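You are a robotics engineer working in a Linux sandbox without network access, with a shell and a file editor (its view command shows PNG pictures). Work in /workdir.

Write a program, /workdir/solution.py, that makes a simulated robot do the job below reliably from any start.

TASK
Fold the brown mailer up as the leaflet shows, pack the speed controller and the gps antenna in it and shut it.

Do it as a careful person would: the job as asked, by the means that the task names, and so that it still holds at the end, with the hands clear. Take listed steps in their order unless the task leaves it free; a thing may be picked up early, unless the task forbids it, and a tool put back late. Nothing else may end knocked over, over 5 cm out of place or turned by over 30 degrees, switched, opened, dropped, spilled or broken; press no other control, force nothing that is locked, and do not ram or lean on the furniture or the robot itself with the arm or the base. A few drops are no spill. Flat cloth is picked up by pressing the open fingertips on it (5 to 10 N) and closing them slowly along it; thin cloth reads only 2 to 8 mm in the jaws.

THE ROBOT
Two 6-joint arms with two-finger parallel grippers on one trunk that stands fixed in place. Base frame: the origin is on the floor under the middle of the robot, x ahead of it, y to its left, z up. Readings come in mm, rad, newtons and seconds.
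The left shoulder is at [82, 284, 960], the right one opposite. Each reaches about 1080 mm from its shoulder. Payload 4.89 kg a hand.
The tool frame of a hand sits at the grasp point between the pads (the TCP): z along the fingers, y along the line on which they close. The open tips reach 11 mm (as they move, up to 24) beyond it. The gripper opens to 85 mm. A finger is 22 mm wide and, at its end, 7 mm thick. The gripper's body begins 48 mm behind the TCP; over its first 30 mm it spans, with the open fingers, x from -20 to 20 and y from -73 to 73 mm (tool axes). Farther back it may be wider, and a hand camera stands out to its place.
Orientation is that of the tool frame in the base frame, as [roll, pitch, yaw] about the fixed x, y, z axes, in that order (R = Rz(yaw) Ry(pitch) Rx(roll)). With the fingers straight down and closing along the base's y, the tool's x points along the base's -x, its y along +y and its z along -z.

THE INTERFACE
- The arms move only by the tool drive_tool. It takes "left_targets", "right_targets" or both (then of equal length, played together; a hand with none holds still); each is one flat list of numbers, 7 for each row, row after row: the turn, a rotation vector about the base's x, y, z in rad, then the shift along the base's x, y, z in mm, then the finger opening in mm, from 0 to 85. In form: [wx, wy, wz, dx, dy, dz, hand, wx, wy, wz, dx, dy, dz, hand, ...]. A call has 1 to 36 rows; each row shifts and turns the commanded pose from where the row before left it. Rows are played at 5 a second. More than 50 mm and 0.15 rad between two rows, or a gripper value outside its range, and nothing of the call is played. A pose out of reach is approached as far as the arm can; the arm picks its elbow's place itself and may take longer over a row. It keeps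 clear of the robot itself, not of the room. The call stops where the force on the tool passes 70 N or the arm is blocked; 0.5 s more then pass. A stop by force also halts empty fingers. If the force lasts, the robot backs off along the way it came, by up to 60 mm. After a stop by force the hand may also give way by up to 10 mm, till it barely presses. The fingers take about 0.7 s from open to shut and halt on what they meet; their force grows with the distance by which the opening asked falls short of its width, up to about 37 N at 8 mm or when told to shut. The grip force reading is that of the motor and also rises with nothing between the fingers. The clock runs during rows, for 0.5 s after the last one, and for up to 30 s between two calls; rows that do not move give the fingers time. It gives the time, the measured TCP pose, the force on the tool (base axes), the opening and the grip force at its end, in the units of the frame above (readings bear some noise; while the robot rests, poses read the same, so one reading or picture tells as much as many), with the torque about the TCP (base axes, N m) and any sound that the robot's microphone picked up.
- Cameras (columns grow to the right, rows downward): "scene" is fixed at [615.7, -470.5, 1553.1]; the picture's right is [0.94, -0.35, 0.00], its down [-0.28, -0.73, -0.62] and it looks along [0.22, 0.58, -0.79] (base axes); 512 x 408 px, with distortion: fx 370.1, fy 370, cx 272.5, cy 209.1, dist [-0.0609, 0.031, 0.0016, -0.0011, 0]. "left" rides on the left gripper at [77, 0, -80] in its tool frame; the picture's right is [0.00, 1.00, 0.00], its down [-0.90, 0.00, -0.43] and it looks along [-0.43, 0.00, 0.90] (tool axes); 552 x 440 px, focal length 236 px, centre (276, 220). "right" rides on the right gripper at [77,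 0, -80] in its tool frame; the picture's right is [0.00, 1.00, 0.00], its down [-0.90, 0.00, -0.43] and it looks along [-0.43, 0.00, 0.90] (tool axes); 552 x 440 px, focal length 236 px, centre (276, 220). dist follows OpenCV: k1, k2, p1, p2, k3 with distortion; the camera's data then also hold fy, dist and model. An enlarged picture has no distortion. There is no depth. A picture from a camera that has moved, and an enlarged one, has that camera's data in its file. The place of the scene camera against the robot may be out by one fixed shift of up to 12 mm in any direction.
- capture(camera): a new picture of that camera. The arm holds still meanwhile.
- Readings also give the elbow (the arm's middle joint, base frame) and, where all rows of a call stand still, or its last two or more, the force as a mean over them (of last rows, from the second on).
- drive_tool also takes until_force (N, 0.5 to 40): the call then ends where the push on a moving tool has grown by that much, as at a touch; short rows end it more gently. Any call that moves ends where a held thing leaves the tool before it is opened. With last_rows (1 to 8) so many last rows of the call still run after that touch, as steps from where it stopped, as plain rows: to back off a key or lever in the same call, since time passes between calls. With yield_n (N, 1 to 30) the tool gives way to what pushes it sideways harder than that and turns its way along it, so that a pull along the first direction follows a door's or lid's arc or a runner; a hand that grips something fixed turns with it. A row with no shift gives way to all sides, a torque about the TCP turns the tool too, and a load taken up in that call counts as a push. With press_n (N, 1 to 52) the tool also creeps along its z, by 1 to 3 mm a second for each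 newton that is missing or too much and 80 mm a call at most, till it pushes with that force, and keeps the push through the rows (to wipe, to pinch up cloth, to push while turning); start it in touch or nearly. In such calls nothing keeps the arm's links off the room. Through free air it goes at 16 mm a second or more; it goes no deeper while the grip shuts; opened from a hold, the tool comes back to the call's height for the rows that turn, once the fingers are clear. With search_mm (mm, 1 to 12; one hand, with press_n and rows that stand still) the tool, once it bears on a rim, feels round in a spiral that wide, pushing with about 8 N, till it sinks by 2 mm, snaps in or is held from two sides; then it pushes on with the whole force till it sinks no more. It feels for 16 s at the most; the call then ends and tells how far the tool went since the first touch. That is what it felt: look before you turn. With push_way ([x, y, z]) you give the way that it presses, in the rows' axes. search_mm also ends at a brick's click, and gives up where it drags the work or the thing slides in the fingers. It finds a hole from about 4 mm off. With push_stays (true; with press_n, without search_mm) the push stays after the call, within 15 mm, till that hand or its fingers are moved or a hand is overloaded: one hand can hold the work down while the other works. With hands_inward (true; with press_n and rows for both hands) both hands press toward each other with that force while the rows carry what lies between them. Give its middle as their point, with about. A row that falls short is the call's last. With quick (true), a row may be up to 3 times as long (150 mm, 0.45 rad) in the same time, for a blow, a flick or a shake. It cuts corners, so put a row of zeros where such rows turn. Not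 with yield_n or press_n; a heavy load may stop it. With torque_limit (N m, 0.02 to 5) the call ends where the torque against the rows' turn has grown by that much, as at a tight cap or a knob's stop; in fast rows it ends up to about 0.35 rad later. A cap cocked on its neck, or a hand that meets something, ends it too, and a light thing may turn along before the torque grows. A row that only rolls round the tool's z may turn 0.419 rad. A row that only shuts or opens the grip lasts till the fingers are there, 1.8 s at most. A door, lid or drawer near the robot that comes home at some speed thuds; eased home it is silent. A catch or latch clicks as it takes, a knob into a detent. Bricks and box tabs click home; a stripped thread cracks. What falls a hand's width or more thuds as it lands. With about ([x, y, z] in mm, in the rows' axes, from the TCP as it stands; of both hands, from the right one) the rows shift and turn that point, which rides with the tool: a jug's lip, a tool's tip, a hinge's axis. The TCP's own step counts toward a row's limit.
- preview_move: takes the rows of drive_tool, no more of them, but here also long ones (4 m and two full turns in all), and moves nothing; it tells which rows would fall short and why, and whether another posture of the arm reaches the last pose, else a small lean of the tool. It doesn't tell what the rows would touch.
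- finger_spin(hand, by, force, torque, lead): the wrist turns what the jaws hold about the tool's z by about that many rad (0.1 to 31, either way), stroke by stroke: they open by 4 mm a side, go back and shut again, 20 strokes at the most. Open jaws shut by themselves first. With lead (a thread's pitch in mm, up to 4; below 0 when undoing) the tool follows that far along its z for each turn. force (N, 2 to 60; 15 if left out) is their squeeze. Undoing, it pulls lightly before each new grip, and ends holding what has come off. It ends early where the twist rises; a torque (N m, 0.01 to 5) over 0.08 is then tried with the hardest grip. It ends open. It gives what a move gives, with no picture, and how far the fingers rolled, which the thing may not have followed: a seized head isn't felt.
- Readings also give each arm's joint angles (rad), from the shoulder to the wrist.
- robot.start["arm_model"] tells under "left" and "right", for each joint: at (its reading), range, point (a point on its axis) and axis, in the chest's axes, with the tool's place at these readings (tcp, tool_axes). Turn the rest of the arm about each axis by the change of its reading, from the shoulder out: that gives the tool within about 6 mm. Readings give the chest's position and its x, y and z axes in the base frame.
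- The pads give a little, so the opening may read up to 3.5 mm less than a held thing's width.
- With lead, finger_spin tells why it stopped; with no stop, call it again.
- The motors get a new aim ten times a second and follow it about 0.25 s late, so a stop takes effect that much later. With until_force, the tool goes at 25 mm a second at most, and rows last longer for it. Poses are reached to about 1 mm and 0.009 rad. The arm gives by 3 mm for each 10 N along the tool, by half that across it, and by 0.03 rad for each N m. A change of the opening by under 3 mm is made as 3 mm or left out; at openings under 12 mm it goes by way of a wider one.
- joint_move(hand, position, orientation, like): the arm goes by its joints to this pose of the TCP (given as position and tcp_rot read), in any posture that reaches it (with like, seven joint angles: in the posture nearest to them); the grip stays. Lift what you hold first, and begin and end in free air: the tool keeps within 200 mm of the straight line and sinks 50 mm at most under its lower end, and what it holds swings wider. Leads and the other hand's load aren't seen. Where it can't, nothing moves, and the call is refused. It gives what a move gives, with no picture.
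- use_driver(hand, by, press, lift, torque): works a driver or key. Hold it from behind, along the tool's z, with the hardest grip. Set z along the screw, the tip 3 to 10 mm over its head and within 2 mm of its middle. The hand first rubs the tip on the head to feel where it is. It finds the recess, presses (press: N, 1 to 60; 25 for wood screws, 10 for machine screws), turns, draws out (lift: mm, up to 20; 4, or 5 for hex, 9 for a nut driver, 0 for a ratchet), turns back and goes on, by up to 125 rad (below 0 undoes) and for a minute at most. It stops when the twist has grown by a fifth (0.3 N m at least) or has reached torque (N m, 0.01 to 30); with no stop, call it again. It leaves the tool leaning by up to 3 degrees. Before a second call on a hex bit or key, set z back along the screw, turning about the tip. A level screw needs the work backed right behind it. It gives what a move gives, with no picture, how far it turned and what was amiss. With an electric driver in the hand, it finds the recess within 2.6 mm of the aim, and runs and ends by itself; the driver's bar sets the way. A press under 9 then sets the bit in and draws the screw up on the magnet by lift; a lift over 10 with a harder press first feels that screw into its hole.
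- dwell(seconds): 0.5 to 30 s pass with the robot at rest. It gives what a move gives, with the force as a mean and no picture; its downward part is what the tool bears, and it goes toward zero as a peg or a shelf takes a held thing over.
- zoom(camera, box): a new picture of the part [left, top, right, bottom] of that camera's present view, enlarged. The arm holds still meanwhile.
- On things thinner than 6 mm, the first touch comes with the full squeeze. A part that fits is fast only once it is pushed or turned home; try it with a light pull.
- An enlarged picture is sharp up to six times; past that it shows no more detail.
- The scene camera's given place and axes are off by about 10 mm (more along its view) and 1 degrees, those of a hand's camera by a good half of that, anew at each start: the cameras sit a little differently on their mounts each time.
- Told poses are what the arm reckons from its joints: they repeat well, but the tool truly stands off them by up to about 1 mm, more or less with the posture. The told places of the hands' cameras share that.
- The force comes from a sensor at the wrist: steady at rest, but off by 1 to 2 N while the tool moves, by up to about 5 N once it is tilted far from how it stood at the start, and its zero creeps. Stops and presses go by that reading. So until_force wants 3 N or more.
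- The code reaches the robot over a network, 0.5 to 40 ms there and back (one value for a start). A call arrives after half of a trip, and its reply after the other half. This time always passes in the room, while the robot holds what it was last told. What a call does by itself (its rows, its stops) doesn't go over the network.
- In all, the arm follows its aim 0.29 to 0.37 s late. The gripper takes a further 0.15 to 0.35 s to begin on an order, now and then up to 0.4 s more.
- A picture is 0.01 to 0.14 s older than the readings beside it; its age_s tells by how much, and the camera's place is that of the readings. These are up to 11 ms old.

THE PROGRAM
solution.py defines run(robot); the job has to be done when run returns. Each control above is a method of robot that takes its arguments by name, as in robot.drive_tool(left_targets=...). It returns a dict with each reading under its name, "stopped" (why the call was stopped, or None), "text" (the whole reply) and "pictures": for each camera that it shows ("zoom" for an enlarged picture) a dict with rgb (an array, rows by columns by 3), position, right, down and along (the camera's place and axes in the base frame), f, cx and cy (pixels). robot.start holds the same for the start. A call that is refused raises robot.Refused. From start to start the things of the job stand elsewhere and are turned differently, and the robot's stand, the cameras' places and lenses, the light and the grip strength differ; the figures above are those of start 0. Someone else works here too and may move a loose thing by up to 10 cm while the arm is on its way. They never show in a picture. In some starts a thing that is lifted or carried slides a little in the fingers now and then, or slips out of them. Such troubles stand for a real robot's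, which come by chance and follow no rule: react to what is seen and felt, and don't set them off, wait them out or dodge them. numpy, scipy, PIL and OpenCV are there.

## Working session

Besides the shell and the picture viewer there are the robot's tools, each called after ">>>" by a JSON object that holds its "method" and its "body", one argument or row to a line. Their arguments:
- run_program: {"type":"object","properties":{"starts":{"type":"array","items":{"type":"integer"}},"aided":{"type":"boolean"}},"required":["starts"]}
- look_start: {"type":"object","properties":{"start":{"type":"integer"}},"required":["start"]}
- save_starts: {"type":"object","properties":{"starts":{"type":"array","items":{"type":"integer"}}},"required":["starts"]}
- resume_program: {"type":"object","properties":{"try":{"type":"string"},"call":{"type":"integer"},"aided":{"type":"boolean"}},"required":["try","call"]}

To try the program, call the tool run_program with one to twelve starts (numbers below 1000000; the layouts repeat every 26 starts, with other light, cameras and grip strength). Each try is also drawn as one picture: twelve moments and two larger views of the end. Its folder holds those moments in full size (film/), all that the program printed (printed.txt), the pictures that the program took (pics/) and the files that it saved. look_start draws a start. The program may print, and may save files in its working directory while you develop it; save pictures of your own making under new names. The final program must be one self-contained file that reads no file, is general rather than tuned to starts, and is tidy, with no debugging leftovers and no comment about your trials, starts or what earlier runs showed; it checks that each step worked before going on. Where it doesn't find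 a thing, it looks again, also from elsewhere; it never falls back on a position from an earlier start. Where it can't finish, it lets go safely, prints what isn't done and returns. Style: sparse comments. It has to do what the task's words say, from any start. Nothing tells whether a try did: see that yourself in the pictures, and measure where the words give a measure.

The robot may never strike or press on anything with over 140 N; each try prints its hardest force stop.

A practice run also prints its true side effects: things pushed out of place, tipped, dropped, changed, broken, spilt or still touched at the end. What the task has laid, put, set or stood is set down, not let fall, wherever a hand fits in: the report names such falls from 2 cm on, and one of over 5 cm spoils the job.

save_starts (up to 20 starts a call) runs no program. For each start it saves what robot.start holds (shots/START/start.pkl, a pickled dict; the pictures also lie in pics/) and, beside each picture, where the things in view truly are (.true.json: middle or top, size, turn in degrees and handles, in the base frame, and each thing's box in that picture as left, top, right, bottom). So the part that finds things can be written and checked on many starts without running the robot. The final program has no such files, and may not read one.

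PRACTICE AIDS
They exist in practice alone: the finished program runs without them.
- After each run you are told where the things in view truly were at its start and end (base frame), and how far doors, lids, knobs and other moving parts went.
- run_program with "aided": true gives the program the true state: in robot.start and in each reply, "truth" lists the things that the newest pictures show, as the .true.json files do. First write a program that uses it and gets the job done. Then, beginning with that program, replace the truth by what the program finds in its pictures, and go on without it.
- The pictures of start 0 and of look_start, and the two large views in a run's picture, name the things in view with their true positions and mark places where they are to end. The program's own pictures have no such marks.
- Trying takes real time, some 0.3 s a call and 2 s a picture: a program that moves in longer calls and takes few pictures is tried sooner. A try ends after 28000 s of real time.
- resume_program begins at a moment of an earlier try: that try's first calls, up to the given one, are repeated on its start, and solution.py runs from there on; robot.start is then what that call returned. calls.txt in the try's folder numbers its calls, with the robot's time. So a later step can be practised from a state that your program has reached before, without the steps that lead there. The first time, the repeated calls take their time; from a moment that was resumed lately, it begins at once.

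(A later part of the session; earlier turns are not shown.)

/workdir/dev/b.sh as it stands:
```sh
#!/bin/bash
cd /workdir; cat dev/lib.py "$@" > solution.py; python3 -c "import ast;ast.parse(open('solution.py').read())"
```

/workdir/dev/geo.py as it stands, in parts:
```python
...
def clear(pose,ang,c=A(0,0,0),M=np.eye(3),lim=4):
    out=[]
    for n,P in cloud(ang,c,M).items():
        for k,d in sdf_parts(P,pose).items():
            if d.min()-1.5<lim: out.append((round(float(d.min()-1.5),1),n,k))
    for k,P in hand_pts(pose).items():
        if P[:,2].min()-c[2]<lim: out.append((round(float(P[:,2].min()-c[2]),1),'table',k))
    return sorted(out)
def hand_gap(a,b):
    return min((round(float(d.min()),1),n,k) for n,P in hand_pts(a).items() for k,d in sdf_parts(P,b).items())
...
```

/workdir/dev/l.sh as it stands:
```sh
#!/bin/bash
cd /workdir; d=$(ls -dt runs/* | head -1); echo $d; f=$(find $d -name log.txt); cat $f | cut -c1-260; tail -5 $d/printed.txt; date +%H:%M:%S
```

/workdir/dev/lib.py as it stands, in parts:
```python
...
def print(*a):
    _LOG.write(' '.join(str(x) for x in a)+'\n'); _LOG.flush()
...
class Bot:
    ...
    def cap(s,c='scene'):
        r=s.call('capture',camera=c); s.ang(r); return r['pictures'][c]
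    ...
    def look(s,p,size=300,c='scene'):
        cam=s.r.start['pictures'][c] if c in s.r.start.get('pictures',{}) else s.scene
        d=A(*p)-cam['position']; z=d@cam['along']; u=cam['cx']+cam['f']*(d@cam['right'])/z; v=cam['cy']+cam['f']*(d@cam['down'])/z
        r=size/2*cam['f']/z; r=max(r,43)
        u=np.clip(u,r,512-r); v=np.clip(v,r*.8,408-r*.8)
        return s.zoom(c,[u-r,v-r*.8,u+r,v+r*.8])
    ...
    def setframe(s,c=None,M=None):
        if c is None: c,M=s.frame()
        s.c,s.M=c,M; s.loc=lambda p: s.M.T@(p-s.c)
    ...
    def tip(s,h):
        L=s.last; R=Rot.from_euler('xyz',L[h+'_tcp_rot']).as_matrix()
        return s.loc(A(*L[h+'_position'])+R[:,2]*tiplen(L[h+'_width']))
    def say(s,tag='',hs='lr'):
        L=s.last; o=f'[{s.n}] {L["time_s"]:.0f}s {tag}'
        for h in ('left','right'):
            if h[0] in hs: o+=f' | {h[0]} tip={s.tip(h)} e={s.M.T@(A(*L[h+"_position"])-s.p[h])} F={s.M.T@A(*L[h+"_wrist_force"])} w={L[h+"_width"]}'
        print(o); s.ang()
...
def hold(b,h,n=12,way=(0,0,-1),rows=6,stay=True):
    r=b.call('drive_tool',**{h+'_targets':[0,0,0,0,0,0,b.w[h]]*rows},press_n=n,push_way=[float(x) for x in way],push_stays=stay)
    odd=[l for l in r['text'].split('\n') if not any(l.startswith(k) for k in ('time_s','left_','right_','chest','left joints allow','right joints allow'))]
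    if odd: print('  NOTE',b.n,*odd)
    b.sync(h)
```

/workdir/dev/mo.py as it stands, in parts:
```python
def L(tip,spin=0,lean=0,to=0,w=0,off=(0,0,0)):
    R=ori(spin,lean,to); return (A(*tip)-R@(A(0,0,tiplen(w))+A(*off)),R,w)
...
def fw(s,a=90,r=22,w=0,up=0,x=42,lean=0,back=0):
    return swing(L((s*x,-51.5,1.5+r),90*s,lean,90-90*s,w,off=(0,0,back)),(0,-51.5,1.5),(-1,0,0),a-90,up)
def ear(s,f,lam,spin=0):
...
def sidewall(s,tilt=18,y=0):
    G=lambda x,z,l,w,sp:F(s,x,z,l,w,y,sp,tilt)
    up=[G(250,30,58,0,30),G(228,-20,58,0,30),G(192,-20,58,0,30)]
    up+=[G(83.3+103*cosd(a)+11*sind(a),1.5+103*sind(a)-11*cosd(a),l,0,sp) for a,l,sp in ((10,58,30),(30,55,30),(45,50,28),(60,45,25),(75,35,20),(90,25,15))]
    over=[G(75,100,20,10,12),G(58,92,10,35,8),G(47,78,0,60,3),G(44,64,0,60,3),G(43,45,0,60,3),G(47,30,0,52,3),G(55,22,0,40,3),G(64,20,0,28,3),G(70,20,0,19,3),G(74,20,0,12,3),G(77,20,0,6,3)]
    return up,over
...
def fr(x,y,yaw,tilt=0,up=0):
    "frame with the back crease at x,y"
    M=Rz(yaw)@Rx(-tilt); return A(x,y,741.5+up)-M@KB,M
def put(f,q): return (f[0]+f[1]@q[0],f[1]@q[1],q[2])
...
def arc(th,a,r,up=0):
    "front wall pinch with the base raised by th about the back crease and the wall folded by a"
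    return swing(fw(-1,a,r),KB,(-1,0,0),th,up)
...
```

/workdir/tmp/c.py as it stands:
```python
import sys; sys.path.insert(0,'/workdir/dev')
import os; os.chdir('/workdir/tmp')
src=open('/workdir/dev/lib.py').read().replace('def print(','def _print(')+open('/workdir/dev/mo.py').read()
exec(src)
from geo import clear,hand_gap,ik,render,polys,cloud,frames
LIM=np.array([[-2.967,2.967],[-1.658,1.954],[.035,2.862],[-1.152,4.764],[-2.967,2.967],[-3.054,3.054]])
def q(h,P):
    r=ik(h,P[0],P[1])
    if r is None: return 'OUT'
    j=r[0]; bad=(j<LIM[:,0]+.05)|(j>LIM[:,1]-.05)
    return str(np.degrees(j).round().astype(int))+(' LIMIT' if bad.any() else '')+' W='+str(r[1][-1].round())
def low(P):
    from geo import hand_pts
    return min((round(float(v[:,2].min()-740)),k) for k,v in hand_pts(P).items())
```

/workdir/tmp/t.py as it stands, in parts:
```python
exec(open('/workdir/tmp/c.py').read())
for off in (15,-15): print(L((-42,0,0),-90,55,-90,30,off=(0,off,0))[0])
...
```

```bash
cd /workdir; tail -42 runs/018_start21/log.txt | cut -c1-230; echo; cat runs/019_start21/log.txt | cut -c1-230; sed -n '/^def run/,$p' runs/019_start21/solution.py
```

```text
[2] 132s under | l tip=[-188.    -0.2   26.8] e=[ 0.  -0.2 -0.2] F=[-3.  -0.8 -3.3] w=0.0
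      ([691.0, -10.0, 743.0], -90.0, 2) rfe=-1 FW=88 row=1 lfe=81 low=22 BW=60 lwt=1 liw=1 lbe=75 ?
[3] 133s up | l tip=[-177.7   -0.4   45.9] e=[-0.8 -0.5  0.6] F=[-2.5 -0.9 -3.4] w=0.0
      ([692.0, -10.0, 744.0], -90.0, 2) rfe=-1 FW=88 row=1 lfe=81 low=31 BW=60 lwt=2 liw=2 lbe=75 ?
[4] 134s up | l tip=[-162.9   -0.7   68.3] e=[-0.5 -0.7  0.3] F=[-2.3 -0.3 -3.1] w=0.0
      ([692.0, -10.0, 744.0], -90.0, 2) rfe=-1 FW=88 row=1 lfe=83 low=42 BW=60 lwt=4 liw=4 lbe=75 ?
[5] 135s up | l tip=[-142.8    0.2   86. ] e=[-0.3  0.2 -0.2] F=[-2.5 -0.8 -3.1] w=0.0
      ([692.0, -10.0, 744.0], -90.0, 2) rfe=-1 FW=88 row=1 lfe=85 low=55 BW=60 lwt=6 liw=5 lbe=75 ?
[6] 136s up | l tip=[-119.3    0.1   98.8] e=[-0.7  0.1  0.1] F=[-2.6 -1.2 -3.1] w=0.0
      ([692.0, -10.0, 744.0], -90.0, 2) rfe=-1 FW=88 row=1 lfe=87 low=69 BW=60 lwt=6 liw=5 lbe=77 ?
[7] 137s up | l tip=[-92.7  -0.4 105.1] e=[-0.5 -0.3  0.6] F=[-2.1 -0.7 -1.8] w=0.0
      ([692.0, -10.0, 744.0], -90.0, 2) rfe=-1 FW=88 row=1 lfe=89 low=84 BW=60 lwt=6 liw=5 lbe=86 ?
      ([692.0, -10.0, 744.0], -90.0, 2) rfe=-1 FW=88 row=1 lfe=89 low=84 BW=60 lwt=6 liw=5 lbe=86 ?
[9] 138s over | l tip=[-79.9  -0.5  98.8] e=[-0.3 -0.6  0.5] F=[-2.2  0.  -0.6] w=9.9 | r tip=[ 30.2 -51.5  26.4] e=[ 0.2 -0.1 -0.4] F=[ 1.4 -0.7  0.6] w=2.9
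      ([692.0, -10.0, 743.0], -90.0, 2) rfe=-1 FW=88 row=1 lfe=90 low=90 BW=60 lwt=11 liw=9 lbe=90 ?
[10] 139s over | l tip=[-75.4  -0.6  89.6] e=[-0.2 -0.6  0.6] F=[-2.7 -0.2  0.5] w=34.8 | r tip=[ 30.3 -51.5  26.5] e=[ 0.3 -0.1 -0.3] F=[0.4 0.1 0.2] w=2.9
      ([692.0, -10.0, 743.0], -90.0, 2) rfe=-1 FW=88 row=1 lfe=90 low=90 BW=60 lwt=31 liw=13 lbe=90 ?
[11] 140s over | l tip=[-76.7  -0.4  79. ] e=[ 0.2 -0.4  1. ] F=[-0.7 -1.2  1.4] w=60.1 | r tip=[ 30.  -51.4  26.6] e=[ 0.   0.  -0.2] F=[-0.9  0.4  1. ] w=2.9
      ([692.0, -10.0, 743.0], -90.0, 2) rfe=-1 FW=88 row=1 lfe=90 low=90 BW=60 lwt=53 liw=16 lbe=92 ?
[12] 141s over | l tip=[-74.3  -0.8  65.2] e=[-0.4 -0.8  1.2] F=[-0.8 -0.8  2.3] w=60.1 | r tip=[ 30.1 -51.4  26.3] e=[ 0.1 -0.  -0.5] F=[-0.9  0.1  0.7] w=2.9
      ([692.0, -10.0, 743.0], -90.0, 2) rfe=-1 FW=88 row=1 lfe=90 low=90 BW=60 lwt=64 liw=26 lbe=92 ?
[13] 142s over | l tip=[-72.8  -0.6  46.7] e=[ 0.1 -0.7  1.7] F=[-0.3 -0.2  2.8] w=60.1 | r tip=[ 30.1 -51.9  26.3] e=[ 0.1 -0.4 -0.5] F=[ 0.5 -0.2 -0.1] w=2.9
      ([692.0, -10.0, 743.0], -90.0, 2) rfe=-1 FW=88 row=1 lfe=90 low=90 BW=60 lwt=66 liw=50 lbe=94 ?
[14] 143s over | l tip=[-73.2   0.   30.7] e=[-0.3  0.   0.6] F=[ 0.6 -1.   1.5] w=52.5 | r tip=[ 29.9 -51.5  26.6] e=[-0.1 -0.1 -0.2] F=[-0.9  0.7  0.7] w=2.9
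      ([692.0, -10.0, 743.0], -90.0, 2) rfe=-1 FW=88 row=1 lfe=89 low=88 BW=60 lwt=66 liw=72 lbe=90 ?
[15] 145s over | l tip=[-74.8  -0.5  22.7] e=[-0.  -0.5  0.6] F=[ 1.6 -0.3  0.9] w=40.8 | r tip=[ 29.5 -51.8  26.6] e=[-0.4 -0.3 -0.2] F=[-2.8  0.7  0.9] w=3.1
      ([692.0, -9.0, 743.0], -90.0, 2) rfe=-1 FW=88 row=1 lfe=89 low=89 BW=60 lwt=62 liw=89 lbe=90 ?
[16] 146s over | l tip=[-77.2  -0.4  20.3] e=[ 0.5 -0.4  0.3] F=[ 4.  -1.  -0.2] w=28.3 | r tip=[ 28.5 -51.5  26.9] e=[-1.3  0.   0. ] F=[-4.9  0.8  2. ] w=3.1
      ([692.0, -8.0, 744.0], -89.0, 2) rfe=-1 FW=88 row=1 lfe=89 low=89 BW=60 lwt=58 liw=102 lbe=90 ?
[17] 148s over | l tip=[-77.6  -0.5  19.8] e=[ 1.8 -0.5 -0.3] F=[ 6.2 -1.6  0.1] w=20.8 | r tip=[ 27.9 -51.3  26.9] e=[-1.9  0.2  0. ] F=[-6.3  1.2  1.6] w=3.1
      ([692.0, -7.0, 744.0], -89.0, 2) rfe=-1 FW=88 row=1 lfe=89 low=89 BW=61 lwt=56 liw=109 lbe=89 ?
[18] 150s over | l tip=[-78.9  -0.5  20.2] e=[ 1.  -0.6  0.1] F=[ 5.4 -1.1  0.2] w=16.9 | r tip=[ 28.3 -51.3  26.9] e=[-1.5  0.2  0. ] F=[-5.6  0.9  1.5] w=3.1
      ([692.0, -7.0, 744.0], -89.0, 2) rfe=-1 FW=88 row=1 lfe=89 low=90 BW=61 lwt=55 liw=114 lbe=90 ?
[19] 152s over | l tip=[-79.8  -0.1  19.8] e=[-0.  -0.2 -0.1] F=[-0.  -0.4 -0.1] w=10.4 | r tip=[ 30.1 -51.2  26.9] e=[0.3 0.2 0. ] F=[-0.8  0.9  2.2] w=3.1
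      ([692.0, -9.0, 744.0], -90.0, 2) rfe=-1 FW=88 row=1 lfe=90 low=90 BW=61 lwt=55 liw=122 lbe=90 ?
      ([692.0, -9.0, 744.0], -90.0, 2) rfe=-1 FW=88 row=1 lfe=90 low=90 BW=61 lwt=55 liw=122 lbe=90 ?
[21] 153s open | l tip=[-80.2  -0.3  20.3] e=[-0.3 -0.2  0.3] F=[ 0.8 -0.1  0.7] w=40.0
      ([691.0, -10.0, 743.0], -89.0, 2) rfe=-1 FW=88 row=1 lfe=89 low=89 BW=62 lwt=45 liw=113 lbe=89 ?
[22] 156s out | l tip=[-147.2    0.2  110.7] e=[-0.   0.1  0.6] F=[-1.7 -0.7 -1.8] w=39.5
      ([692.0, -10.0, 744.0], -90.0, 2) rfe=-1 FW=88 row=1 lfe=84 low=50 BW=62 lwt=34 liw=68 lbe=76 ?
      ([692.0, -10.0, 744.0], -90.0, 2) rfe=-1 FW=88 row=1 lfe=84 low=50 BW=62 lwt=34 liw=68 lbe=76 ?
      ([692.0, -10.0, 744.0], -90.0, 2) rfe=-1 FW=88 row=1 lfe=84 low=50 BW=62 lwt=34 liw=68 lbe=76 ?

      ([692.0, -9.0, 744.0], -90.0, 2) rfe=-1 FW=88 row=1 lfe=90 low=90 BW=61 lwt=55 liw=122 lbe=90 ?
[2] 152s down | l tip=[-78.8   0.1  18. ] e=[0.  0.1 2.3] F=[1.6 0.5 3.4] w=10.4 | r tip=[ 30.9 -51.4  26.2] e=[-0.2 -0.1 -0.7] F=[-1.3  0.6 -0.3] w=3.1
      ([692.0, -10.0, 743.0], -90.0, 2) rfe=-1 FW=88 row=1 lfe=90 low=90 BW=62 lwt=56 liw=122 lbe=90 ?
[3] 153s down | l tip=[-78.7   0.3  17.6] e=[0.1 0.2 5.9] F=[-1.1 -3.6 11.9] w=10.4 | r tip=[ 31.1 -51.3  25.8] e=[-0.1 -0.1 -1.1] F=[-0.4  1.3 -2.3] w=3.1
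      ([692.0, -10.0, 743.0], -90.0, 1) rfe=-1 FW=88 row=1 lfe=90 low=90 BW=62 lwt=56 liw=122 lbe=90 ?
[4] 154s down | l tip=[-78.9   0.2  16.1] e=[-0.1  0.1  8.4] F=[-0.8 -2.4 14.5] w=9.9 | r tip=[ 30.9 -51.2  25.7] e=[-0.3 -0.1 -1.1] F=[-0.3  0.9 -3.2] w=3.1
      ([692.0, -10.0, 743.0], -90.0, 1) rfe=-1 FW=88 row=1 lfe=90 low=90 BW=62 lwt=56 liw=122 lbe=90 ?
[5] 155s up | l tip=[-79.3  -0.2  17.2] e=[-0.5 -0.2  0.5] F=[0.8 0.8 0.1] w=9.9 | r tip=[ 30.6 -51.6  26.7] e=[-0.3 -0.2 -0.3] F=[-1.1 -0.7  1.3] w=3.1
      ([692.0, -9.0, 744.0], -89.0, 2) rfe=-1 FW=88 row=1 lfe=90 low=90 BW=62 lwt=56 liw=122 lbe=90 ?
[7] 157s off | l tip=[-79.   -0.2  17. ] e=[-0.2 -0.2  0.3] F=[-0.8  0.  -0.3] w=10.4 | r tip=[ 65.4 -51.7  99.1] e=[ 0.3 -0.4 -0.5] F=[0.  0.2 0.5] w=24.7
      ([691.0, -9.0, 744.0], -90.0, 2) rfe=-1 FW=88 row=1 lfe=90 low=90 BW=62 lwt=56 liw=122 lbe=90 ?
[8] 163s behind | l tip=[-78.8  -0.4  17.8] e=[ 0.1 -0.5  1.1] F=[-2.  -1.5 -0.2] w=12.7 | r tip=[ 49.8 114.3  34.4] e=[-0.2 -0.6 -0.7] F=[0.5 0.8 0.8] w=0.0
      ([691.0, -9.0, 746.0], -90.0, 1) FW=88 lfe=90 low=90 BW=63 lwt=51 liw=123 lbe=90 LID=7 rw=7 ?
[9] 164s push | l tip=[-79.5  -0.8  17.2] e=[-0.5 -0.8  0.5] F=[-3.1 -3.  -0.2] w=13.3 | r tip=[50.5 89.  37.5] e=[ 0.6 -0.9 -0.7] F=[0.8 3.5 2.2] w=0.0
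      ([690.0, -8.0, 744.0], -92.0, 3) FW=88 lfe=90 low=90 BW=63 lwt=51 liw=123 lbe=90 LID=17 rw=14 ?
[10] 165s push | l tip=[-79.5  -1.6  17.5] e=[-0.5 -1.5  0.8] F=[-3.4 -5.7  1.4] w=13.5 | r tip=[51.5 79.9 38.9] e=[ 1.6 -0.   0.7] F=[3.  5.4 3.3] w=0.0
      ([686.0, -8.0, 745.0], -94.0, 3) FW=88 lfe=90 low=90 BW=63 lwt=52 liw=123 lbe=90 LID=18 rw=11 ?
[11] 166s push | l tip=[-79.4  -1.7  17.9] e=[-0.4 -1.6  1.2] F=[-3.1 -6.6  3. ] w=14.0 | r tip=[51.2 71.6 38.6] e=[ 1.3 -0.2  0.4] F=[3.3 5.3 2.7] w=0.0
      ([682.0, -8.0, 746.0], -97.0, 4) FW=88 lfe=90 low=90 BW=63 lwt=52 liw=124 lbe=90 LID=18 rw=6 ?
[12] 166s push | l tip=[-79.8  -1.8  18.3] e=[-0.8 -1.7  1.6] F=[-2.6 -6.1  3.3] w=14.0 | r tip=[51.3 67.4 38.6] e=[1.4 0.5 0.4] F=[3.1 5.4 2.5] w=0.0
      ([680.0, -7.0, 746.0], -98.0, 4) FW=88 lfe=90 low=90 BW=63 lwt=53 liw=124 lbe=90 LID=18 rw=4 ?
[13] 167s push | l tip=[-80.1  -2.   18.2] e=[-1.1 -1.9  1.5] F=[-3.5 -6.5  3.7] w=14.3 | r tip=[52.1 63.3 39. ] e=[2.2 0.4 0.8] F=[3.7 6.  2.8] w=0.0
      ([678.0, -7.0, 746.0], -99.0, 4) FW=88 lfe=90 low=90 BW=63 lwt=53 liw=124 lbe=90 LID=18 rw=3 ?
[14] 169s w | l tip=[-80.   -0.9  18.5] e=[-1.  -0.8  1.6] F=[-2.6 -3.1  3.9] w=20.3 | r tip=[50.  62.  37.9] e=[ 0.1 -0.8 -0.2] F=[0.4 2.2 2.5] w=0.0
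      ([677.0, -4.0, 746.0], -100.0, 5) FW=80 lfe=90 low=90 BW=63 lwt=47 liw=123 lbe=90 LID=15 rw=6 ?
[15] 170s w | l tip=[-80.3  -0.4  18.4] e=[-1.2 -0.3  1.6] F=[-3.1 -3.1  3.3] w=17.7 | r tip=[50.1 62.1 38. ] e=[ 0.1 -0.8 -0.1] F=[0.4 2.4 2.8] w=0.0
      ([678.0, -5.0, 746.0], -100.0, 5) FW=80 lfe=90 low=90 BW=64 lwt=50 liw=123 lbe=90 LID=15 rw=6 ?
[16] 171s down | l tip=[-80.3   0.   17.5] e=[-1.2  0.1  4.7] F=[-4.9 -2.8  9.9] w=17.2 | r tip=[50.2 62.  37.4] e=[ 0.2 -0.8 -0.7] F=[0.7 2.8 1.4] w=0.0
      ([677.0, -6.0, 746.0], -100.0, 5) FW=80 lfe=90 low=90 BW=64 lwt=51 liw=123 lbe=90 LID=15 rw=6 ?
[17] 172s down | l tip=[-79.7   0.5  15.5] e=[-0.8  0.6  6.7] F=[-4.7 -2.4 13.9] w=16.9 | r tip=[50.2 61.8 36.9] e=[ 0.2 -1.  -1.2] F=[ 0.4  2.9 -0.1] w=0.0
      ([676.0, -6.0, 746.0], -101.0, 3) FW=80 lfe=90 low=90 BW=64 lwt=52 liw=123 lbe=90 LID=16 rw=6 ?
[18] 173s down | l tip=[-78.9   0.9  12.4] e=[-0.2  1.1  7.6] F=[-4.1 -2.  17.3] w=16.4 | r tip=[50.5 61.9 36.5] e=[ 0.5 -0.9 -1.6] F=[ 1.5  3.1 -0.8] w=0.0
      ([675.0, -7.0, 745.0], -102.0, 2) FW=80 lfe=90 low=90 BW=64 lwt=53 liw=123 lbe=90 LID=18 rw=6 ?
[19] 174s up | l tip=[-79.1  -0.2  14. ] e=[-0.3 -0.3  0.2] F=[-1.6 -3.5  0.5] w=16.4 | r tip=[50.4 62.3 37.1] e=[ 0.4 -0.6 -1. ] F=[0.9 3.3 1.1] w=0.0
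      ([675.0, -7.0, 745.0], -101.0, 2) FW=80 lfe=90 low=90 BW=64 lwt=53 liw=123 lbe=90 LID=18 rw=6 ?
[20] 175s open | l tip=[-79.1  -0.4  15. ] e=[-0.2 -0.3  0.5] F=[-0.2 -0.4  0.9] w=30.7 | r tip=[49.9 61.9 37.8] e=[-0.1 -1.  -0.3] F=[-0.1  0.9  1.5] w=0.0
      ([671.0, 1.0, 745.0], -104.0, 3) FW=77 lfe=90 low=90 BW=64 lwt=42 liw=119 lbe=90 LID=9 rw=3 ?
[21] 176s away | l tip=[-79.1  -0.4  14.7] e=[-0.2 -0.3  0.2] F=[-0.6 -0.4 -0.4] w=30.4 | r tip=[ 49.3 114.3  34.4] e=[-0.7 -0.6 -0.7] F=[-0.9  0.1  2.3] w=0.0
      ([677.0, 0.0, 743.0], -99.0, 1) FW=77 lfe=89 low=90 BW=64 lwt=42 liw=116 lbe=89 LID=6 rw=2 ?
      ([677.0, 0.0, 743.0], -99.0, 1) FW=77 lfe=89 low=90 BW=64 lwt=42 liw=116 lbe=89 LID=6 rw=2 ?
def run(robot):
    b=Bot(robot); b.scene=b.cap(); b.setframe(); E=630
    W=lambda q:(b.c+b.M@q[0],b.M@q[1],q[2])
    def mv(h,*q,**k): return b.mv(h,*[W(x) for x in q],**k)
    b.c=b.c+A(0,0,2)
    b.w['left']=6; b.w['right']=0
    for i in range(3): b.rel('left',(0,0,-4)); b.say('down')
    b.rel('left',(0,0,9)); b.say('up')
    b.grip('right',25); b.go('right',b.p['right']-80*b.R['right'][:,2]); b.say('off')
    Q=lambda x,y,z:L((x,y,z),0,60,0)
    mv('right',Q(160,-60,130),Q(200,40,80),Q(200,115,35),Q(50,115,35)); b.say('behind')
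    for y in (90,80,72,67,63): mv('right',Q(50,y,38)); b.say('push')
    for w in (14,6): b.grip('left',w); b.say('w')
    for i in range(3): b.rel('left',(0,0,-4)); b.say('down')
    b.rel('left',(0,0,9)); b.say('up')
    b.grip('left',30); b.say('open')
    mv('right',Q(50,115,35)); b.say('away'); b.cap('left')
```

```bash
cd /workdir; cut -c1-100 runs/020_start21/calls.txt | sed -n '28,46p'
cat > tmp/a.py <<'E'
exec(open('/workdir/tmp/c.py').read())
r=26
for XC in (700,742,812):
  g=fr(XC,0,90)
  for sp,ln,to in ((90,50,10),(0,50,10),(180,50,10),(135,45,20)):
    Lp=L((58,150,5),sp,ln,to)
    print(XC,sp,ln,to,q('left',put(g,Lp)),low(put(g,Lp)))
    if XC==742:
      for t,a in ((90,0),(120,0),(137,0),(137,15)):
        f=fr(XC,0,90,t); P=put(g,arc(t,a,r))
        print('    ',t,a,hand_gap(P,put(g,Lp)),clear(put(g,Lp),{'BW':t,'FW':a},*f,lim=15)[:4])
  for t,a in ((0,90),(0,105),(30,70),(60,40),(90,10),(120,0),(137,0),(137,15)): print('  R',t,a,q('right',put(g,arc(t,a,r))))
E
python3 tmp/a.py
```

```text
28 46.4 s drive_tool
29 48.4 s drive_tool
30 49.2 s drive_tool
31 49.3 s capture
32 50.4 s drive_tool
33 54.0 s drive_tool
34 55.8 s drive_tool
35 61.3 s drive_tool
36 62.5 s drive_tool
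37 69.1 s drive_tool
38 69.2 s capture
39 70.4 s drive_tool
40 73.9 s drive_tool
41 76.7 s drive_tool
42 83.1 s drive_tool
43 87.2 s drive_tool
44 89.0 s drive_tool
45 91.5 s drive_tool
46 93.9 s drive_tool
700 90 50 10 [  3  44 118 177  42 -80] W=[566. 259. 916.] (-4, 'pad-')
700 0 50 10 [   3   44  118  177   42 -170] W=[566. 259. 916.] (-2, 'back-')
700 180 50 10 [  3  44 118 177  42  10] W=[566. 259. 916.] (-2, 'back+')
700 135 45 20 [  6  43 120 187  51 -30] W=[537. 235. 933.] (-4, 'pad+')
  R 0 90 [ 18  58  54 113  90 -72] W=[ 803.  -42. 1034.]
  R 0 105 [ 19  52  72 139  95 -71] W=[ 727.  -42. 1024.]
  R 30 70 [ 19  48  69 127  93 -71] W=[ 738.  -42. 1081.]
  R 60 40 [ 20  42  75 126  93 -70] W=[ 701.  -42. 1118.]
  R 90 10 [ 22  35  84 128  94 -69] W=[ 649.  -42. 1132.]
  R 120 0 [ 27  30 108 165 103 -66] W=[ 502.  -42. 1084.]
  R 137 0 [ 32  37 118 197 113 -67] W=[ 411.  -42. 1011.]
  R 137 15 [ 35  48 118 223 120 -72] W=[367. -42. 949.]
742 90 50 10 [  3  46 111 172  42 -81] W=[608. 259. 916.] (-4, 'pad-')
     90 0 (154.8, 'foll+', 'plug') [(-57.3, 'table', 'pad-'), (-56.3, 'table', 'cam'), (-56.3, 'table', 'pad+'), (-51.3, 'table', 'back-')]
     120 0 (111.4, 'plug', 'plug') [(-51.1, 'table', 'pad-'), (-50.1, 'table', 'cam'), (-50.1, 'table', 'pad+'), (-45.2, 'table', 'back-')]
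     137 0 (97.5, 'plug', 'plug') [(-42.0, 'table', 'pad-'), (-41.0, 'table', 'cam'), (-41.0, 'table', 'pad+'), (-36.0, 'table', 'back-')]
     137 15 (97.7, 'plug', 'plug') [(-42.0, 'table', 'pad-'), (-41.0, 'table', 'cam'), (-41.0, 'table', 'pad+'), (-36.0, 'table', 'back-')]
742 0 50 10 [   3   46  111  172   42 -171] W=[608. 259. 916.] (-2, 'back-')
     90 0 (148.3, 'foll+', 'coup+') [(-54.9, 'table', 'pad-'), (-54.7, 'table', 'back-'), (-49.5, 'table', 'pad+'), (-43.2, 'table', 'foll-')]
     120 0 (109.4, 'plug', 'coup+') [(-48.7, 'table', 'pad-'), (-48.5, 'table', 'back-'), (-43.3, 'table', 'pad+'), (-37.0, 'table', 'foll-')]
     137 0 (94.2, 'plug', 'coup+') [(-39.6, 'table', 'pad-'), (-39.4, 'table', 'back-'), (-34.2, 'table', 'pad+'), (-27.9, 'table', 'foll-')]
     137 15 (93.8, 'plug', 'coup+') [(-39.6, 'table', 'pad-'), (-39.4, 'table', 'back-'), (-34.2, 'table', 'pad+'), (-27.9, 'table', 'foll-')]
742 180 50 10 [  3  46 111 172  42   9] W=[608. 259. 916.] (-2, 'back+')
     90 0 (148.3, 'foll+', 'coup-') [(-54.9, 'table', 'pad+'), (-54.7, 'table', 'back+'), (-49.5, 'table', 'pad-'), (-43.2, 'table', 'foll+')]
     120 0 (109.4, 'plug', 'coup-') [(-48.7, 'table', 'pad+'), (-48.5, 'table', 'back+'), (-43.3, 'table', 'pad-'), (-37.0, 'table', 'foll+')]
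     137 0 (94.2, 'plug', 'coup-') [(-39.6, 'table', 'pad+'), (-39.4, 'table', 'back+'), (-34.2, 'table', 'pad-'), (-27.9, 'table', 'foll+')]
     137 15 (93.8, 'plug', 'coup-') [(-39.6, 'table', 'pad+'), (-39.4, 'table', 'back+'), (-34.2, 'table', 'pad-'), (-27.9, 'table', 'foll+')]
742 135 45 20 [  6  45 114 182  50 -31] W=[579. 235. 933.] (-4, 'pad+')
     90 0 (147.0, 'foll+', 'plug') [(-57.2, 'table', 'pad+'), (-55.0, 'table', 'pad-'), (-52.2, 'table', 'back+'), (-46.1, 'table', 'back-')]
     120 0 (105.5, 'plug', 'plug') [(-51.1, 'table', 'pad+'), (-48.9, 'table', 'pad-'), (-46.0, 'table', 'back+'), (-39.9, 'table', 'back-')]
     137 0 (80.8, 'plug', 'coup-') [(-41.9, 'table', 'pad+'), (-39.8, 'table', 'pad-'), (-36.9, 'table', 'back+'), (-30.8, 'table', 'back-')]
     137 15 (72.4, 'plug', 'coup-') [(-41.9, 'table', 'pad+'), (-39.8, 'table', 'pad-'), (-36.9, 'table', 'back+'), (-30.8, 'table', 'back-')]
  R 0 90 [ 17  65  41 106  90 -73] W=[ 845.  -42. 1034.]
  R 0 105 [ 18  57  63 134  95 -72] W=[ 769.  -42. 1024.]
  R 30 70 [ 18  53  59 122  93 -72] W=[ 780.  -42. 1081.]
  R 60 40 [ 19  46  66 122  93 -71] W=[ 743.  -42. 1118.]
  R 90 10 [ 20  40  76 125  93 -70] W=[ 691.  -42. 1132.]
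  R 120 0 [ 25  33 102 163 102 -68] W=[ 544.  -42. 1084.]
  R 137 0 [ 30  39 112 195 111 -69] W=[ 453.  -42. 1011.]
  R 137 15 [ 32  49 113 220 118 -74] W=[409. -42. 949.]
812 90 50 10 [  3  51  99 164  42 -81] W=[678. 259. 916.] (-4, 'pad-')
812 0 50 10 [   3   51   99  164   42 -171] W=[678. 259. 916.] (-2, 'back-')
812 180 50 10 [  3  51  99 164  42   9] W=[678. 259. 916.] (-2, 'back+')
812 135 45 20 [  5  49 102 174  50 -32] W=[649. 235. 933.] (-4, 'pad+')
  R 0 90 OUT
  R 0 105 [ 17  66  43 124  94 -74] W=[ 839.  -42. 1024.]
  R 30 70 [ 17  64  37 111  93 -73] W=[ 850.  -42. 1081.]
  R 60 40 [ 18  56  48 114  93 -73] W=[ 813.  -42. 1118.]
  R 90 10 [ 19  48  61 119  93 -72] W=[ 761.  -42. 1132.]
  R 120 0 [ 23  39  91 158 101 -70] W=[ 614.  -42. 1084.]
  R 137 0 [ 26  44 103 190 109 -71] W=[ 523.  -42. 1011.]
  R 137 15 [ 28  52 104 215 115 -76] W=[479. -42. 949.]
```

```bash
cd /workdir; sed -i "s/if P\[:,2\].min()-c\[2\]<lim: out.append((round(float(P\[:,2\].min()-c\[2\]),1),'table',k))/if P[:,2].min()-(740 if c[2]>600 else c[2])<lim: out.append((round(float(P[:,2].min()-(740 if c[2]>600 else c[2])),1),'table',k))/" dev/geo.py
cat > tmp/a.py <<'E'
exec(open('/workdir/tmp/c.py').read())
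r=26; XC=760; g=fr(XC,0,90); out=[]
for ln in (45,55):
 for to in (40,55,70):
  for sp in range(0,360,45):
    Lp=put(g,L((62,100,12),sp,ln,to)); t=136
    cl=[c for c in clear(Lp,{'BW':t,'FW':0},*fr(XC,0,90,t),lim=30) if not(c[1] in('BW','LID','table','rbe','rw') and c[2][:3] in('pad','bac'))]
    hg=hand_gap(put(g,arc(t,0,r)),Lp)
    out.append((min(cl[0][0] if cl else 30,hg[0]),ln,to,sp,cl[:1],hg,q('left',Lp)))
for o in sorted(out,reverse=True)[:10]: print(o)
E
python3 tmp/a.py
```

```text
(-0.6, 55, 70, 0, [(-0.6, 'rfe', 'cyl')], (57.7, 'inner+', 'drv+'), '[  18   55  109  220   88 -161] W=[507. 137. 905.]')
(-7.5, 55, 70, 270, [(-7.5, 'row', 'coup-')], (22.2, 'inner+', 'cam'), '[ 18  55 109 220  88 109] W=[507. 137. 905.]')
(-7.5, 55, 70, 180, [(-7.5, 'rfe', 'plug')], (57.7, 'inner+', 'drv-'), '[ 18  55 109 220  88  19] W=[507. 137. 905.]')
(-7.5, 55, 70, 90, [(-7.5, 'row', 'coup+')], (39.6, 'plug', 'plug'), '[ 18  55 109 220  88 -71] W=[507. 137. 905.]')
(-8.3, 55, 55, 180, [(-8.3, 'rfe', 'body')], (74.7, 'inner+', 'coup-'), '[ 11  55 110 218  71  21] W=[533. 187. 905.]')
(-8.3, 55, 55, 0, [(-8.3, 'rfe', 'body')], (74.7, 'inner+', 'coup+'), '[  11   55  110  218   71 -159] W=[533. 187. 905.]')
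(-9.4, 55, 70, 315, [(-9.4, 'rfe', 'body')], (40.4, 'plug', 'cam'), '[ 18  55 109 220  88 154] W=[507. 137. 905.]')
(-10.2, 55, 70, 225, [(-10.2, 'rfe', 'body')], (54.1, 'plug', 'body'), '[ 18  55 109 220  88  64] W=[507. 137. 905.]')
(-10.2, 55, 70, 45, [(-10.2, 'rfe', 'body')], (54.1, 'plug', 'body'), '[  18   55  109  220   88 -116] W=[507. 137. 905.]')
(-10.6, 55, 70, 135, [(-10.6, 'FW', 'plug')], (45.1, 'plug', 'plug'), '[ 18  55 109 220  88 -26] W=[507. 137. 905.]')
```

```bash
cd /workdir; cat > dev/e13.py <<'E'
def run(robot):
    b=Bot(robot); b.scene=b.cap(); E=630; r=26; b.w['right']=0; b.w['left']=0
    def mv(h,*q,**k): return b.mv(h,*[put((b.c,b.M),x) for x in q],**k)
    b.setframe(*fr(760,0,90)); mv('right',fw(-1,90,r,up=.5)); b.say('slid','r')
    Q=lambda y,z:L((56,y,z),90,45,15)
    mv('left',L((130,100,120),90,45,15),Q(92,40),Q(92,14)); hold(b,'left',15); b.say('press')
    z=b.tip('left')[2]
    mv('right',*[arc(t,max(90-t,5),r) for t in range(5,56,5)]); b.say('55')
    mv('left',Q(92,z+5),Q(150,z+5)); hold(b,'left',15); b.say('lid')
    for t0 in (55,85,115,126): 
        ts=np.linspace(t0,{55:85,85:115,115:126,126:137}[t0],7)[1:]
        mv('right',*[arc(t,max(90-t,5),r) for t in ts]); b.say(ts[-1])
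    b.look(b.c,400)
    mv('right',*[arc(t,5,r) for t in (130,120,110,100,90)]); b.say('90')
    mv('left',Q(155,z+12),L((200,165,50),90,45,15),L((300,165,120),90,45,15)); b.say('left')
    mv('right',*[arc(t,max(90-t,5),r) for t in range(85,-1,-5)]); b.say('back','r')
    b.setframe(*fr(713,0,90)); mv('right',fw(-1,90,r,up=0)); b.say('slid','r'); b.cap('right')
    for f,lam in ((-1,0),(1,30)):
        P=ear(1,f,lam,30); mv('left',*P[:3]); b.say('ear0','l'); mv('left',*P[3:-2]); b.say('ear'); mv('left',*P[-2:]); b.say('out','l')
    b.look(b.c,400)
E
dev/b.sh dev/mo.py dev/e13.py
```

```text
(no output)
```

>>> {"method": "resume_program", "body": {
  "try": "020_start21",
  "call": 42,
  "aided": true
}}

```text
start 21: the program ran to its end; ended at 126 s after 24 calls; force stops 0; side effects: rp mailer front is still touched; picture: runs/021_start21/film.png
truly, at the start (base frame, mm): brown mailer middle [763.0, -111.0, 741.0], turned -99.0 degrees; speed controller middle [878.0, 175.0, 748.0], turned -142.0 degrees; brown mailer inside top [767.0, -112.0, 743.0], turned -99.0 degrees; gps antenna middle [714.0, -391.0, 748.0], turned 34.0 degrees
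truly, at the end (base frame, mm): brown mailer middle [764.0, -2.0, 742.0], turned 90.0 degrees; speed controller middle [892.0, 201.0, 748.0], turned -175.0 degrees; brown mailer inside top [760.0, -2.0, 743.0], turned 90.0 degrees; gps antenna middle [714.0, -391.0, 748.0], turned 34.0 degrees; brown mailer front wall middle [815.0, -2.0, 771.0], turned to 90.0 degrees (shut 90.0, open 0.0); brown mailer left front ear middle [815.0, -104.0, 769.0], turned to 0.2 degrees (shut 90.0, open 0.0); brown mailer right front ear middle [793.0, 79.0, 770.0], turned to 88.3 degrees (shut 90.0, open 0.0); brown mailer left outer wall middle [764.0, -115.0, 742.0], turned to 0.8 degrees (shut 90.0, open 0.0); brown mailer right back ear middle [711.0, 79.0, 778.0], turned to 87.7 degrees (shut 90.0, open 0.0); brown mailer right wall top middle [764.0, 144.0, 742.0], turned to 0.9 degrees (shut 90.0, open 0.0); brown mailer right outer wall middle [764.0, 111.0, 742.0], turned to -0.8 degrees (shut 90.0, open 0.0); brown mailer right inner wall middle [763.0, 176.0, 742.0], turned to 0.7 degrees (shut 90.0, open 0.0); brown mailer left wall top middle [764.0, -148.0, 742.0], turned to 0.0 degrees (shut 90.0, open 0.0); brown mailer back wall middle [693.0, -2.0, 764.0], turned to 49.5 degrees (shut 90.0, open 0.0); brown mailer right lid wing middle [642.0, 91.0, 826.0], turned to 1.4 degrees (shut 90.0, open 0.0); brown mailer left back ear middle [694.0, -105.0, 763.0], turned to 0.3 degrees (shut 90.0, open 0.0)
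truly, parts that move: brown mailer front wall turns from 90 (shut) to 0 (open) degrees: 0.2 at the start, 0.2 to 90.2 on the way, 90 at the end; brown mailer back wall turns from 90 (shut) to 0 (open) degrees: 0 at the start, 0 to 119.6 on the way, 49.5 at the end; brown mailer right outer wall turns from 90 (shut) to 0 (open) degrees: 0.1 at the start, -22.5 to 2.7 on the way, -0.8 at the end; brown mailer left outer wall turns from 90 (shut) to 0 (open) degrees: 0.1 at the start, -1 to 0.9 on the way, 0.8 at the end; brown mailer right front ear turns from 90 (shut) to 0 (open) degrees: 0 at the start, -49.1 to 172 on the way, 88.3 at the end; brown mailer left front ear turns from 90 (shut) to 0 (open) degrees: 0.2 at the start, 0.2 to 0.2 on the way, 0.2 at the end; brown mailer right back ear turns from 90 (shut) to 0 (open) degrees: 0 at the start, 0 to 172 on the way, 87.7 at the end; brown mailer left back ear turns from 90 (shut) to 0 (open) degrees: 0.3 at the start, 0.3 to 0.3 on the way, 0.3 at the end
```

```bash
cd /workdir; dev/l.sh
```

```text
runs/021_start21
      ([749.0, 1.0, 742.0], 90.0, 0) FW=87 ?
[2] 84s slid | r tip=[-42.7 -51.1  28.1] e=[-0.7  0.4  0.3] F=[-1.   1.2  1.3] w=4.7
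      ([808.0, -1.0, 741.0], 91.0, 0) FW=86 ?
[4] 90s press | l tip=[55.2 91.3 10.3] e=[0. 0. 0.] F=[ 1.9  4.1 13.6] w=0.0 | r tip=[-42.8 -50.9  28.1] e=[-0.8  0.7  0.3] F=[-1.4  0.6  0.4] w=4.4
      ([808.0, -1.0, 742.0], 91.0, 0) FW=87 ?
[5] 93s 55 | l tip=[55.  91.3 10.5] e=[-0.1 -0.   0.2] F=[ 1.7  4.5 15.9] w=0.0 | r tip=[-42.5  -8.1 111.6] e=[-0.5 -0.2 -0.2] F=[ 0.1 -1.4 -3.1] w=3.1
      ([788.0, -1.0, 783.0], 90.0, 52) FW=39 row=1 rbe=1 BW=52 LID=1 rw=1 ?
[7] 96s lid | l tip=[ 56.6 149.   10.1] e=[0. 0. 0.] F=[ 1.6  0.  15.8] w=0.0 | r tip=[-42.3  -7.  111. ] e=[-0.3  0.7 -0.8] F=[ 0.4  2.6 -3. ] w=3.1
      ([779.0, -2.0, 789.0], 90.0, 41) FW=49 row=1 rbe=1 BW=30 LID=11 rw=2 ?
[8] 98s 85.0 | l tip=[ 56.6 149.   10. ] e=[ 0.   0.  -0.1] F=[ 1.6 -0.5 15.3] w=0.0 | r tip=[-43.4  41.3 132. ] e=[-1.4 -0.7  2.1] F=[-2.4 -3.5  1. ] w=6.5
      ([759.0, -3.0, 796.0], 90.0, 70) FW=28 row=1 rbe=1 BW=65 LID=5 rw=2 ?
[9] 100s 115.0 | l tip=[ 56.6 149.    9.9] e=[ 0.   0.  -0.2] F=[ 1.  -1.  14.7] w=0.0 | r tip=[-44.8 108.4 122.3] e=[-2.7  1.   4.9] F=[-4.5 -0.9  6.7] w=7.3
      ([732.0, -3.0, 792.0], 90.0, 100) FW=30 row=1 rbe=1 BW=100 rw=2 ?
[10] 102s 126.0 | l tip=[ 56.6 149.    9.8] e=[-0.   0.1 -0.2] F=[ 1.8 -1.  14.6] w=0.0 | r tip=[-44.4 129.9 112.4] e=[-2.3  1.5  7.7] F=[-4.7  3.  12.2] w=8.1
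      ([723.0, -3.0, 790.0], 90.0, 111) FW=33 row=1 rbe=1 BW=110 rw=2 ?
[11] 104s 137.0 | l tip=[ 56.8 149.3   9.8] e=[ 0.2  0.5 -0.3] F=[ 3.   1.9 14.1] w=0.0 | r tip=[-43.8 148.4  97.4] e=[-1.7  1.9  9. ] F=[-3.2  3.4 16.9] w=9.9
      ([715.0, -3.0, 786.0], 90.0, 120) rfe=-49 FW=39 row=-22 rbe=1 low=-1 BW=120 rw=2 ?
      ([715.0, -3.0, 786.0], 90.0, 120) rfe=-49 FW=39 row=-22 rbe=1 low=-1 BW=120 rw=2 ?
[13] 106s 90 | l tip=[ 56.7 149.    9.8] e=[ 0.1  0.  -0.2] F=[ 3.3  2.6 14.9] w=0.0 | r tip=[-43.6  53.6 130.6] e=[-1.3  0.   0.3] F=[-3.2 -0.  -0.4] w=3.1
      ([751.0, -3.0, 795.0], 90.0, 79) rfe=-21 FW=16 row=-10 rbe=1 low=-1 BW=77 LID=2 rw=2 ?
[14] 109s left | l tip=[299.7 166.3 112.6] e=[-0.5  1.1 -7.1] F=[ 1.9  0.3 -2.6] w=0.0 | r tip=[-42.5  53.6 130. ] e=[-0.5  0.  -0.3] F=[-0.2  0.2 -0.4] w=2.9
      ([739.0, -1.0, 798.0], 90.0, 66) rfe=-21 FW=29 row=-10 rbe=1 low=-1 BW=60 ?LID
[15] 113s back | r tip=[-42.8 -51.3  27.6] e=[-0.9  0.2  0.2] F=[-0.   0.6  3.2] w=2.9
      ([811.0, -1.0, 743.0], 90.0, 1) rfe=-21 FW=90 row=3 rbe=1 low=1 BW=54 LID=1 ?
[16] 114s slid | r tip=[-42.9 -51.3  27.4] e=[-0.9  0.4 -0. ] F=[-0.2 -2.2  2.4] w=2.9
      ([764.0, -2.0, 742.0], 90.0, 0) rfe=-21 FW=90 row=-2 rbe=1 low=1 BW=54 LID=1 ?
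      ([764.0, -2.0, 742.0], 90.0, 0) rfe=-21 FW=90 row=-2 rbe=1 low=1 BW=54 LID=1 ?
[18] 118s ear0 | l tip=[112.1 -50.7  14. ] e=[-0.1  1.  -7.3] F=[ 1.4 -0.3 -2.4] w=0.0
      ([763.0, -2.0, 742.0], 90.0, 0) rfe=21 FW=90 row=-1 rwt=1 riw=1 rbe=1 low=1 BW=54 ?
[19] 119s ear | l tip=[ 50.1 -36.7   8.2] e=[ 0.   1.4 -7.1] F=[ 4.3  2.7 -1.2] w=0.0 | r tip=[-43.2 -51.8  27.1] e=[-1.1 -0.2 -0.3] F=[-1.6 -2.9  1.2] w=3.1
      ([765.0, -2.0, 742.0], 89.0, 0) rfe=172 FW=90 row=-1 rwt=1 riw=1 rbe=1 low=1 BW=54 ?
[20] 121s out | l tip=[120.5   3.4  84.8] e=[-0.1  0.8 -8.4] F=[ 2.1 -0.1 -2.3] w=0.0
      ([764.0, -1.0, 742.0], 90.0, 0) rfe=88 FW=90 row=-1 rwt=1 riw=1 rbe=1 low=1 BW=54 rw=1 ?
[21] 123s ear0 | l tip=[111.7  63.1  10.7] e=[-0.5  1.7 -7.9] F=[ 2.3  1.2 -3.5] w=0.0
      ([764.0, -1.0, 742.0], 89.0, 0) rfe=88 FW=90 row=-2 rwt=1 riw=1 rbe=17 low=1 BW=63 rw=1 ?
[22] 125s ear | l tip=[49.8 47.6 12.2] e=[-0.3  0.8 -7.9] F=[ 1.7 -0.4 -1.1] w=0.0 | r tip=[-43.  -50.7  27. ] e=[-0.9  0.9 -0.4] F=[-0.8 -0.2  2.2] w=3.1
      ([764.0, -2.0, 742.0], 90.0, 0) rfe=88 FW=90 rwt=1 riw=1 rbe=172 low=1 BW=50 rw=1 ?
[23] 126s out | l tip=[120.5   6.5  90.7] e=[-0.1  0.6 -7.1] F=[ 0.9  0.7 -3.2] w=0.0
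      ([764.0, -2.0, 742.0], 90.0, 0) rfe=88 FW=90 row=-1 rwt=1 riw=1 rbe=88 low=1 BW=50 rw=1 ?
      ([764.0, -2.0, 742.0], 90.0, 0) rfe=88 FW=90 row=-1 rwt=1 riw=1 rbe=88 low=1 BW=50 rw=1 ?
15:31:50
```

```bash
cd /workdir
cat > tmp/a.py <<'E'
exec(open('/workdir/tmp/c.py').read())
r=26
for t in (0,30,60,90): print(t,q('right',put(fr(760,0,90,t),fw(-1,90,r))))
for Y in (0,-60):
  g=fr(760,Y,90,90); H=put(g,fw(-1,90,r)); up,over=sidewall(1); print(q('right',H))
  for P in up+over:
    P=put(g,P); print(P[0],q('left',P),low(P),hand_gap(H,P))
E
python3 tmp/a.py
```

```text
0 [ 17  68  34 102  90 -73] W=[ 863.  -42. 1034.]
30 [ 20  51  75 155 100 -72] W=[ 703.  -42. 1046.]
60 [ 25  53  93 204 111 -77] W=[558. -42. 977.]
90 [ 29  69  89 249 119 -90] W=[468. -42. 844.]
[ 29  69  89 249 119 -90] W=[468. -42. 844.]
[719.3 270.5 797. ] [ -20   64  105  217   14 -176] LIMIT W=[597. 476. 837.] (14, 'coup-') (245.9, 'plug', 'pad+')
[769.3 248.5 797. ] [ -16   67   94  217   17 -167] W=[647. 454. 837.] (14, 'coup-') (249.6, 'plug', 'back+')
[769.3 212.5 797. ] [ -13   68   93  222   20 -162] W=[647. 418. 837.] (14, 'coup-') (220.6, 'plug', 'back+')
[740.7 207.2 797. ] [ -13   67   98  226   20 -162] W=[619. 412. 837.] (14, 'coup-') (199.8, 'plug', 'back+')
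[704.8 197.8 797.3] [ -12   65  105  234   23 -160] W=[573. 396. 840.] (16, 'coup-') (174.9, 'plug', 'back+')
[680.1 182.5 797.8] [ -10   64  111  242   31 -158] W=[532. 368. 846.] (18, 'plug') (152.4, 'plug', 'back+')
[660.  161.5 798.3] [  -6   64  115  248   39 -158] W=[497. 333. 851.] (19, 'plug') (127.8, 'plug', 'back+')
[644.5 134.5 799.1] [   2   62  119  253   57 -159] W=[456. 273. 860.] (21, 'plug') (101.0, 'plug', 'back+')
[636.1 104.5 799.8] [  12   61  118  253   76 -161] W=[428. 207. 868.] (22, 'plug') (57.7, 'plug', 'coup+')
[640.9  88.  798.6] [  17   61  116  250   86 -163] W=[425. 171. 869.] (22, 'plug') (33.4, 'plug', 'coup+')
[649.8  79.1 796.8] [  23   61  112  245  102 -165] W=[423. 121. 870.] (22, 'plug') (8.0, 'plug', 'coup+')
[664.8  77.  797.4] [  27   62  106  238  116 -168] W=[435.  77. 872.] (24, 'plug') (-5.5, 'plug', 'coup+')
[678.8  74.  797.4] [  27   62  104  236  115 -168] W=[449.  74. 872.] (24, 'plug') (-5.0, 'plug', 'coup+')
[697.8  73.  797.4] [  26   63  102  234  115 -168] W=[468.  73. 872.] (24, 'plug') (-6.0, 'plug', 'coup+')
[711.3  73.  798.1] [  25   63  100  233  114 -169] W=[481.  73. 873.] (25, 'plug') (1.5, 'plug', 'drv+')
[717.6  75.  799. ] [  25   63   99  232  114 -169] W=[487.  75. 874.] (26, 'plug') (10.1, 'plug', 'drv+')
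[718.5  78.  799.7] [  24   63   99  233  113 -169] W=[488.  78. 874.] (27, 'plug') (14.3, 'plug', 'drv+')
[718.2  79.5 800.1] [  24   63  100  233  113 -169] W=[488.  79. 875.] (27, 'plug') (16.5, 'plug', 'drv+')
[718.1  80.  800.3] [  24   63  100  233  113 -169] W=[488.  80. 875.] (27, 'plug') (18.1, 'plug', 'drv+')
[718.2  80.  800.4] [  24   63  100  233  113 -169] W=[488.  80. 875.] (27, 'plug') (19.3, 'plug', 'body')
[ 23  68  97 254 113 -90] W=[ 468. -102.  844.]
[719.3 210.5 797. ] [ -14   66  102  228   19 -163] W=[597. 416. 837.] (14, 'coup-') (245.9, 'plug', 'pad+')
[769.3 188.5 797. ] [ -11   69   92  224   22 -159] W=[647. 394. 837.] (14, 'coup-') (249.6, 'plug', 'back+')
[769.3 152.5 797. ] [  -7   69   90  227   25 -155] W=[647. 358. 837.] (14, 'coup-') (220.6, 'plug', 'back+')
[740.7 147.2 797. ] [  -7   68   95  231   26 -155] W=[619. 352. 837.] (14, 'coup-') (199.8, 'plug', 'back+')
[704.8 137.8 797.3] [  -6   66  102  238   30 -154] W=[573. 336. 840.] (16, 'coup-') (174.9, 'plug', 'back+')
[680.1 122.5 797.8] [  -3   65  108  244   37 -153] W=[532. 308. 846.] (18, 'plug') (152.4, 'plug', 'back+')
[660.  101.5 798.3] [   2   64  112  248   47 -154] W=[497. 273. 851.] (19, 'plug') (127.8, 'plug', 'back+')
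[644.5  74.5 799.1] [  10   63  114  251   65 -157] W=[456. 213. 860.] (21, 'plug') (101.0, 'plug', 'back+')
[636.1  44.5 799.8] [  20   62  113  248   84 -159] W=[428. 147. 868.] (22, 'plug') (57.7, 'plug', 'coup+')
[640.9  28.  798.6] [  24   62  110  245   93 -161] W=[425. 111. 869.] (22, 'plug') (33.4, 'plug', 'coup+')
[649.8  19.1 796.8] [  29   62  105  239  108 -163] W=[423.  61. 870.] (22, 'plug') (8.0, 'plug', 'coup+')
[664.8  17.  797.4] [  33   63   99  231  121 -166] W=[435.  17. 872.] (24, 'plug') (-5.5, 'plug', 'coup+')
[678.8  14.  797.4] [  32   64   97  230  121 -166] W=[449.  14. 872.] (24, 'plug') (-5.0, 'plug', 'coup+')
[697.8  13.  797.4] [  32   64   95  228  120 -166] W=[468.  13. 872.] (24, 'plug') (-6.0, 'plug', 'coup+')
[711.3  13.  798.1] [  31   65   93  227  119 -167] W=[481.  13. 873.] (25, 'plug') (1.5, 'plug', 'drv+')
[717.6  15.  799. ] [  30   65   92  226  119 -167] W=[487.  15. 874.] (26, 'plug') (10.1, 'plug', 'drv+')
[718.5  18.  799.7] [  30   65   92  227  118 -167] W=[488.  18. 874.] (27, 'plug') (14.3, 'plug', 'drv+')
[718.2  19.5 800.1] [  30   65   93  227  118 -167] W=[488.  19. 875.] (27, 'plug') (16.5, 'plug', 'drv+')
[718.1  20.  800.3] [  30   65   93  227  118 -167] W=[488.  20. 875.] (27, 'plug') (18.1, 'plug', 'drv+')
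[718.2  20.  800.4] [  30   64   93  227  118 -167] W=[488.  20. 875.] (27, 'plug') (19.3, 'plug', 'body')
```

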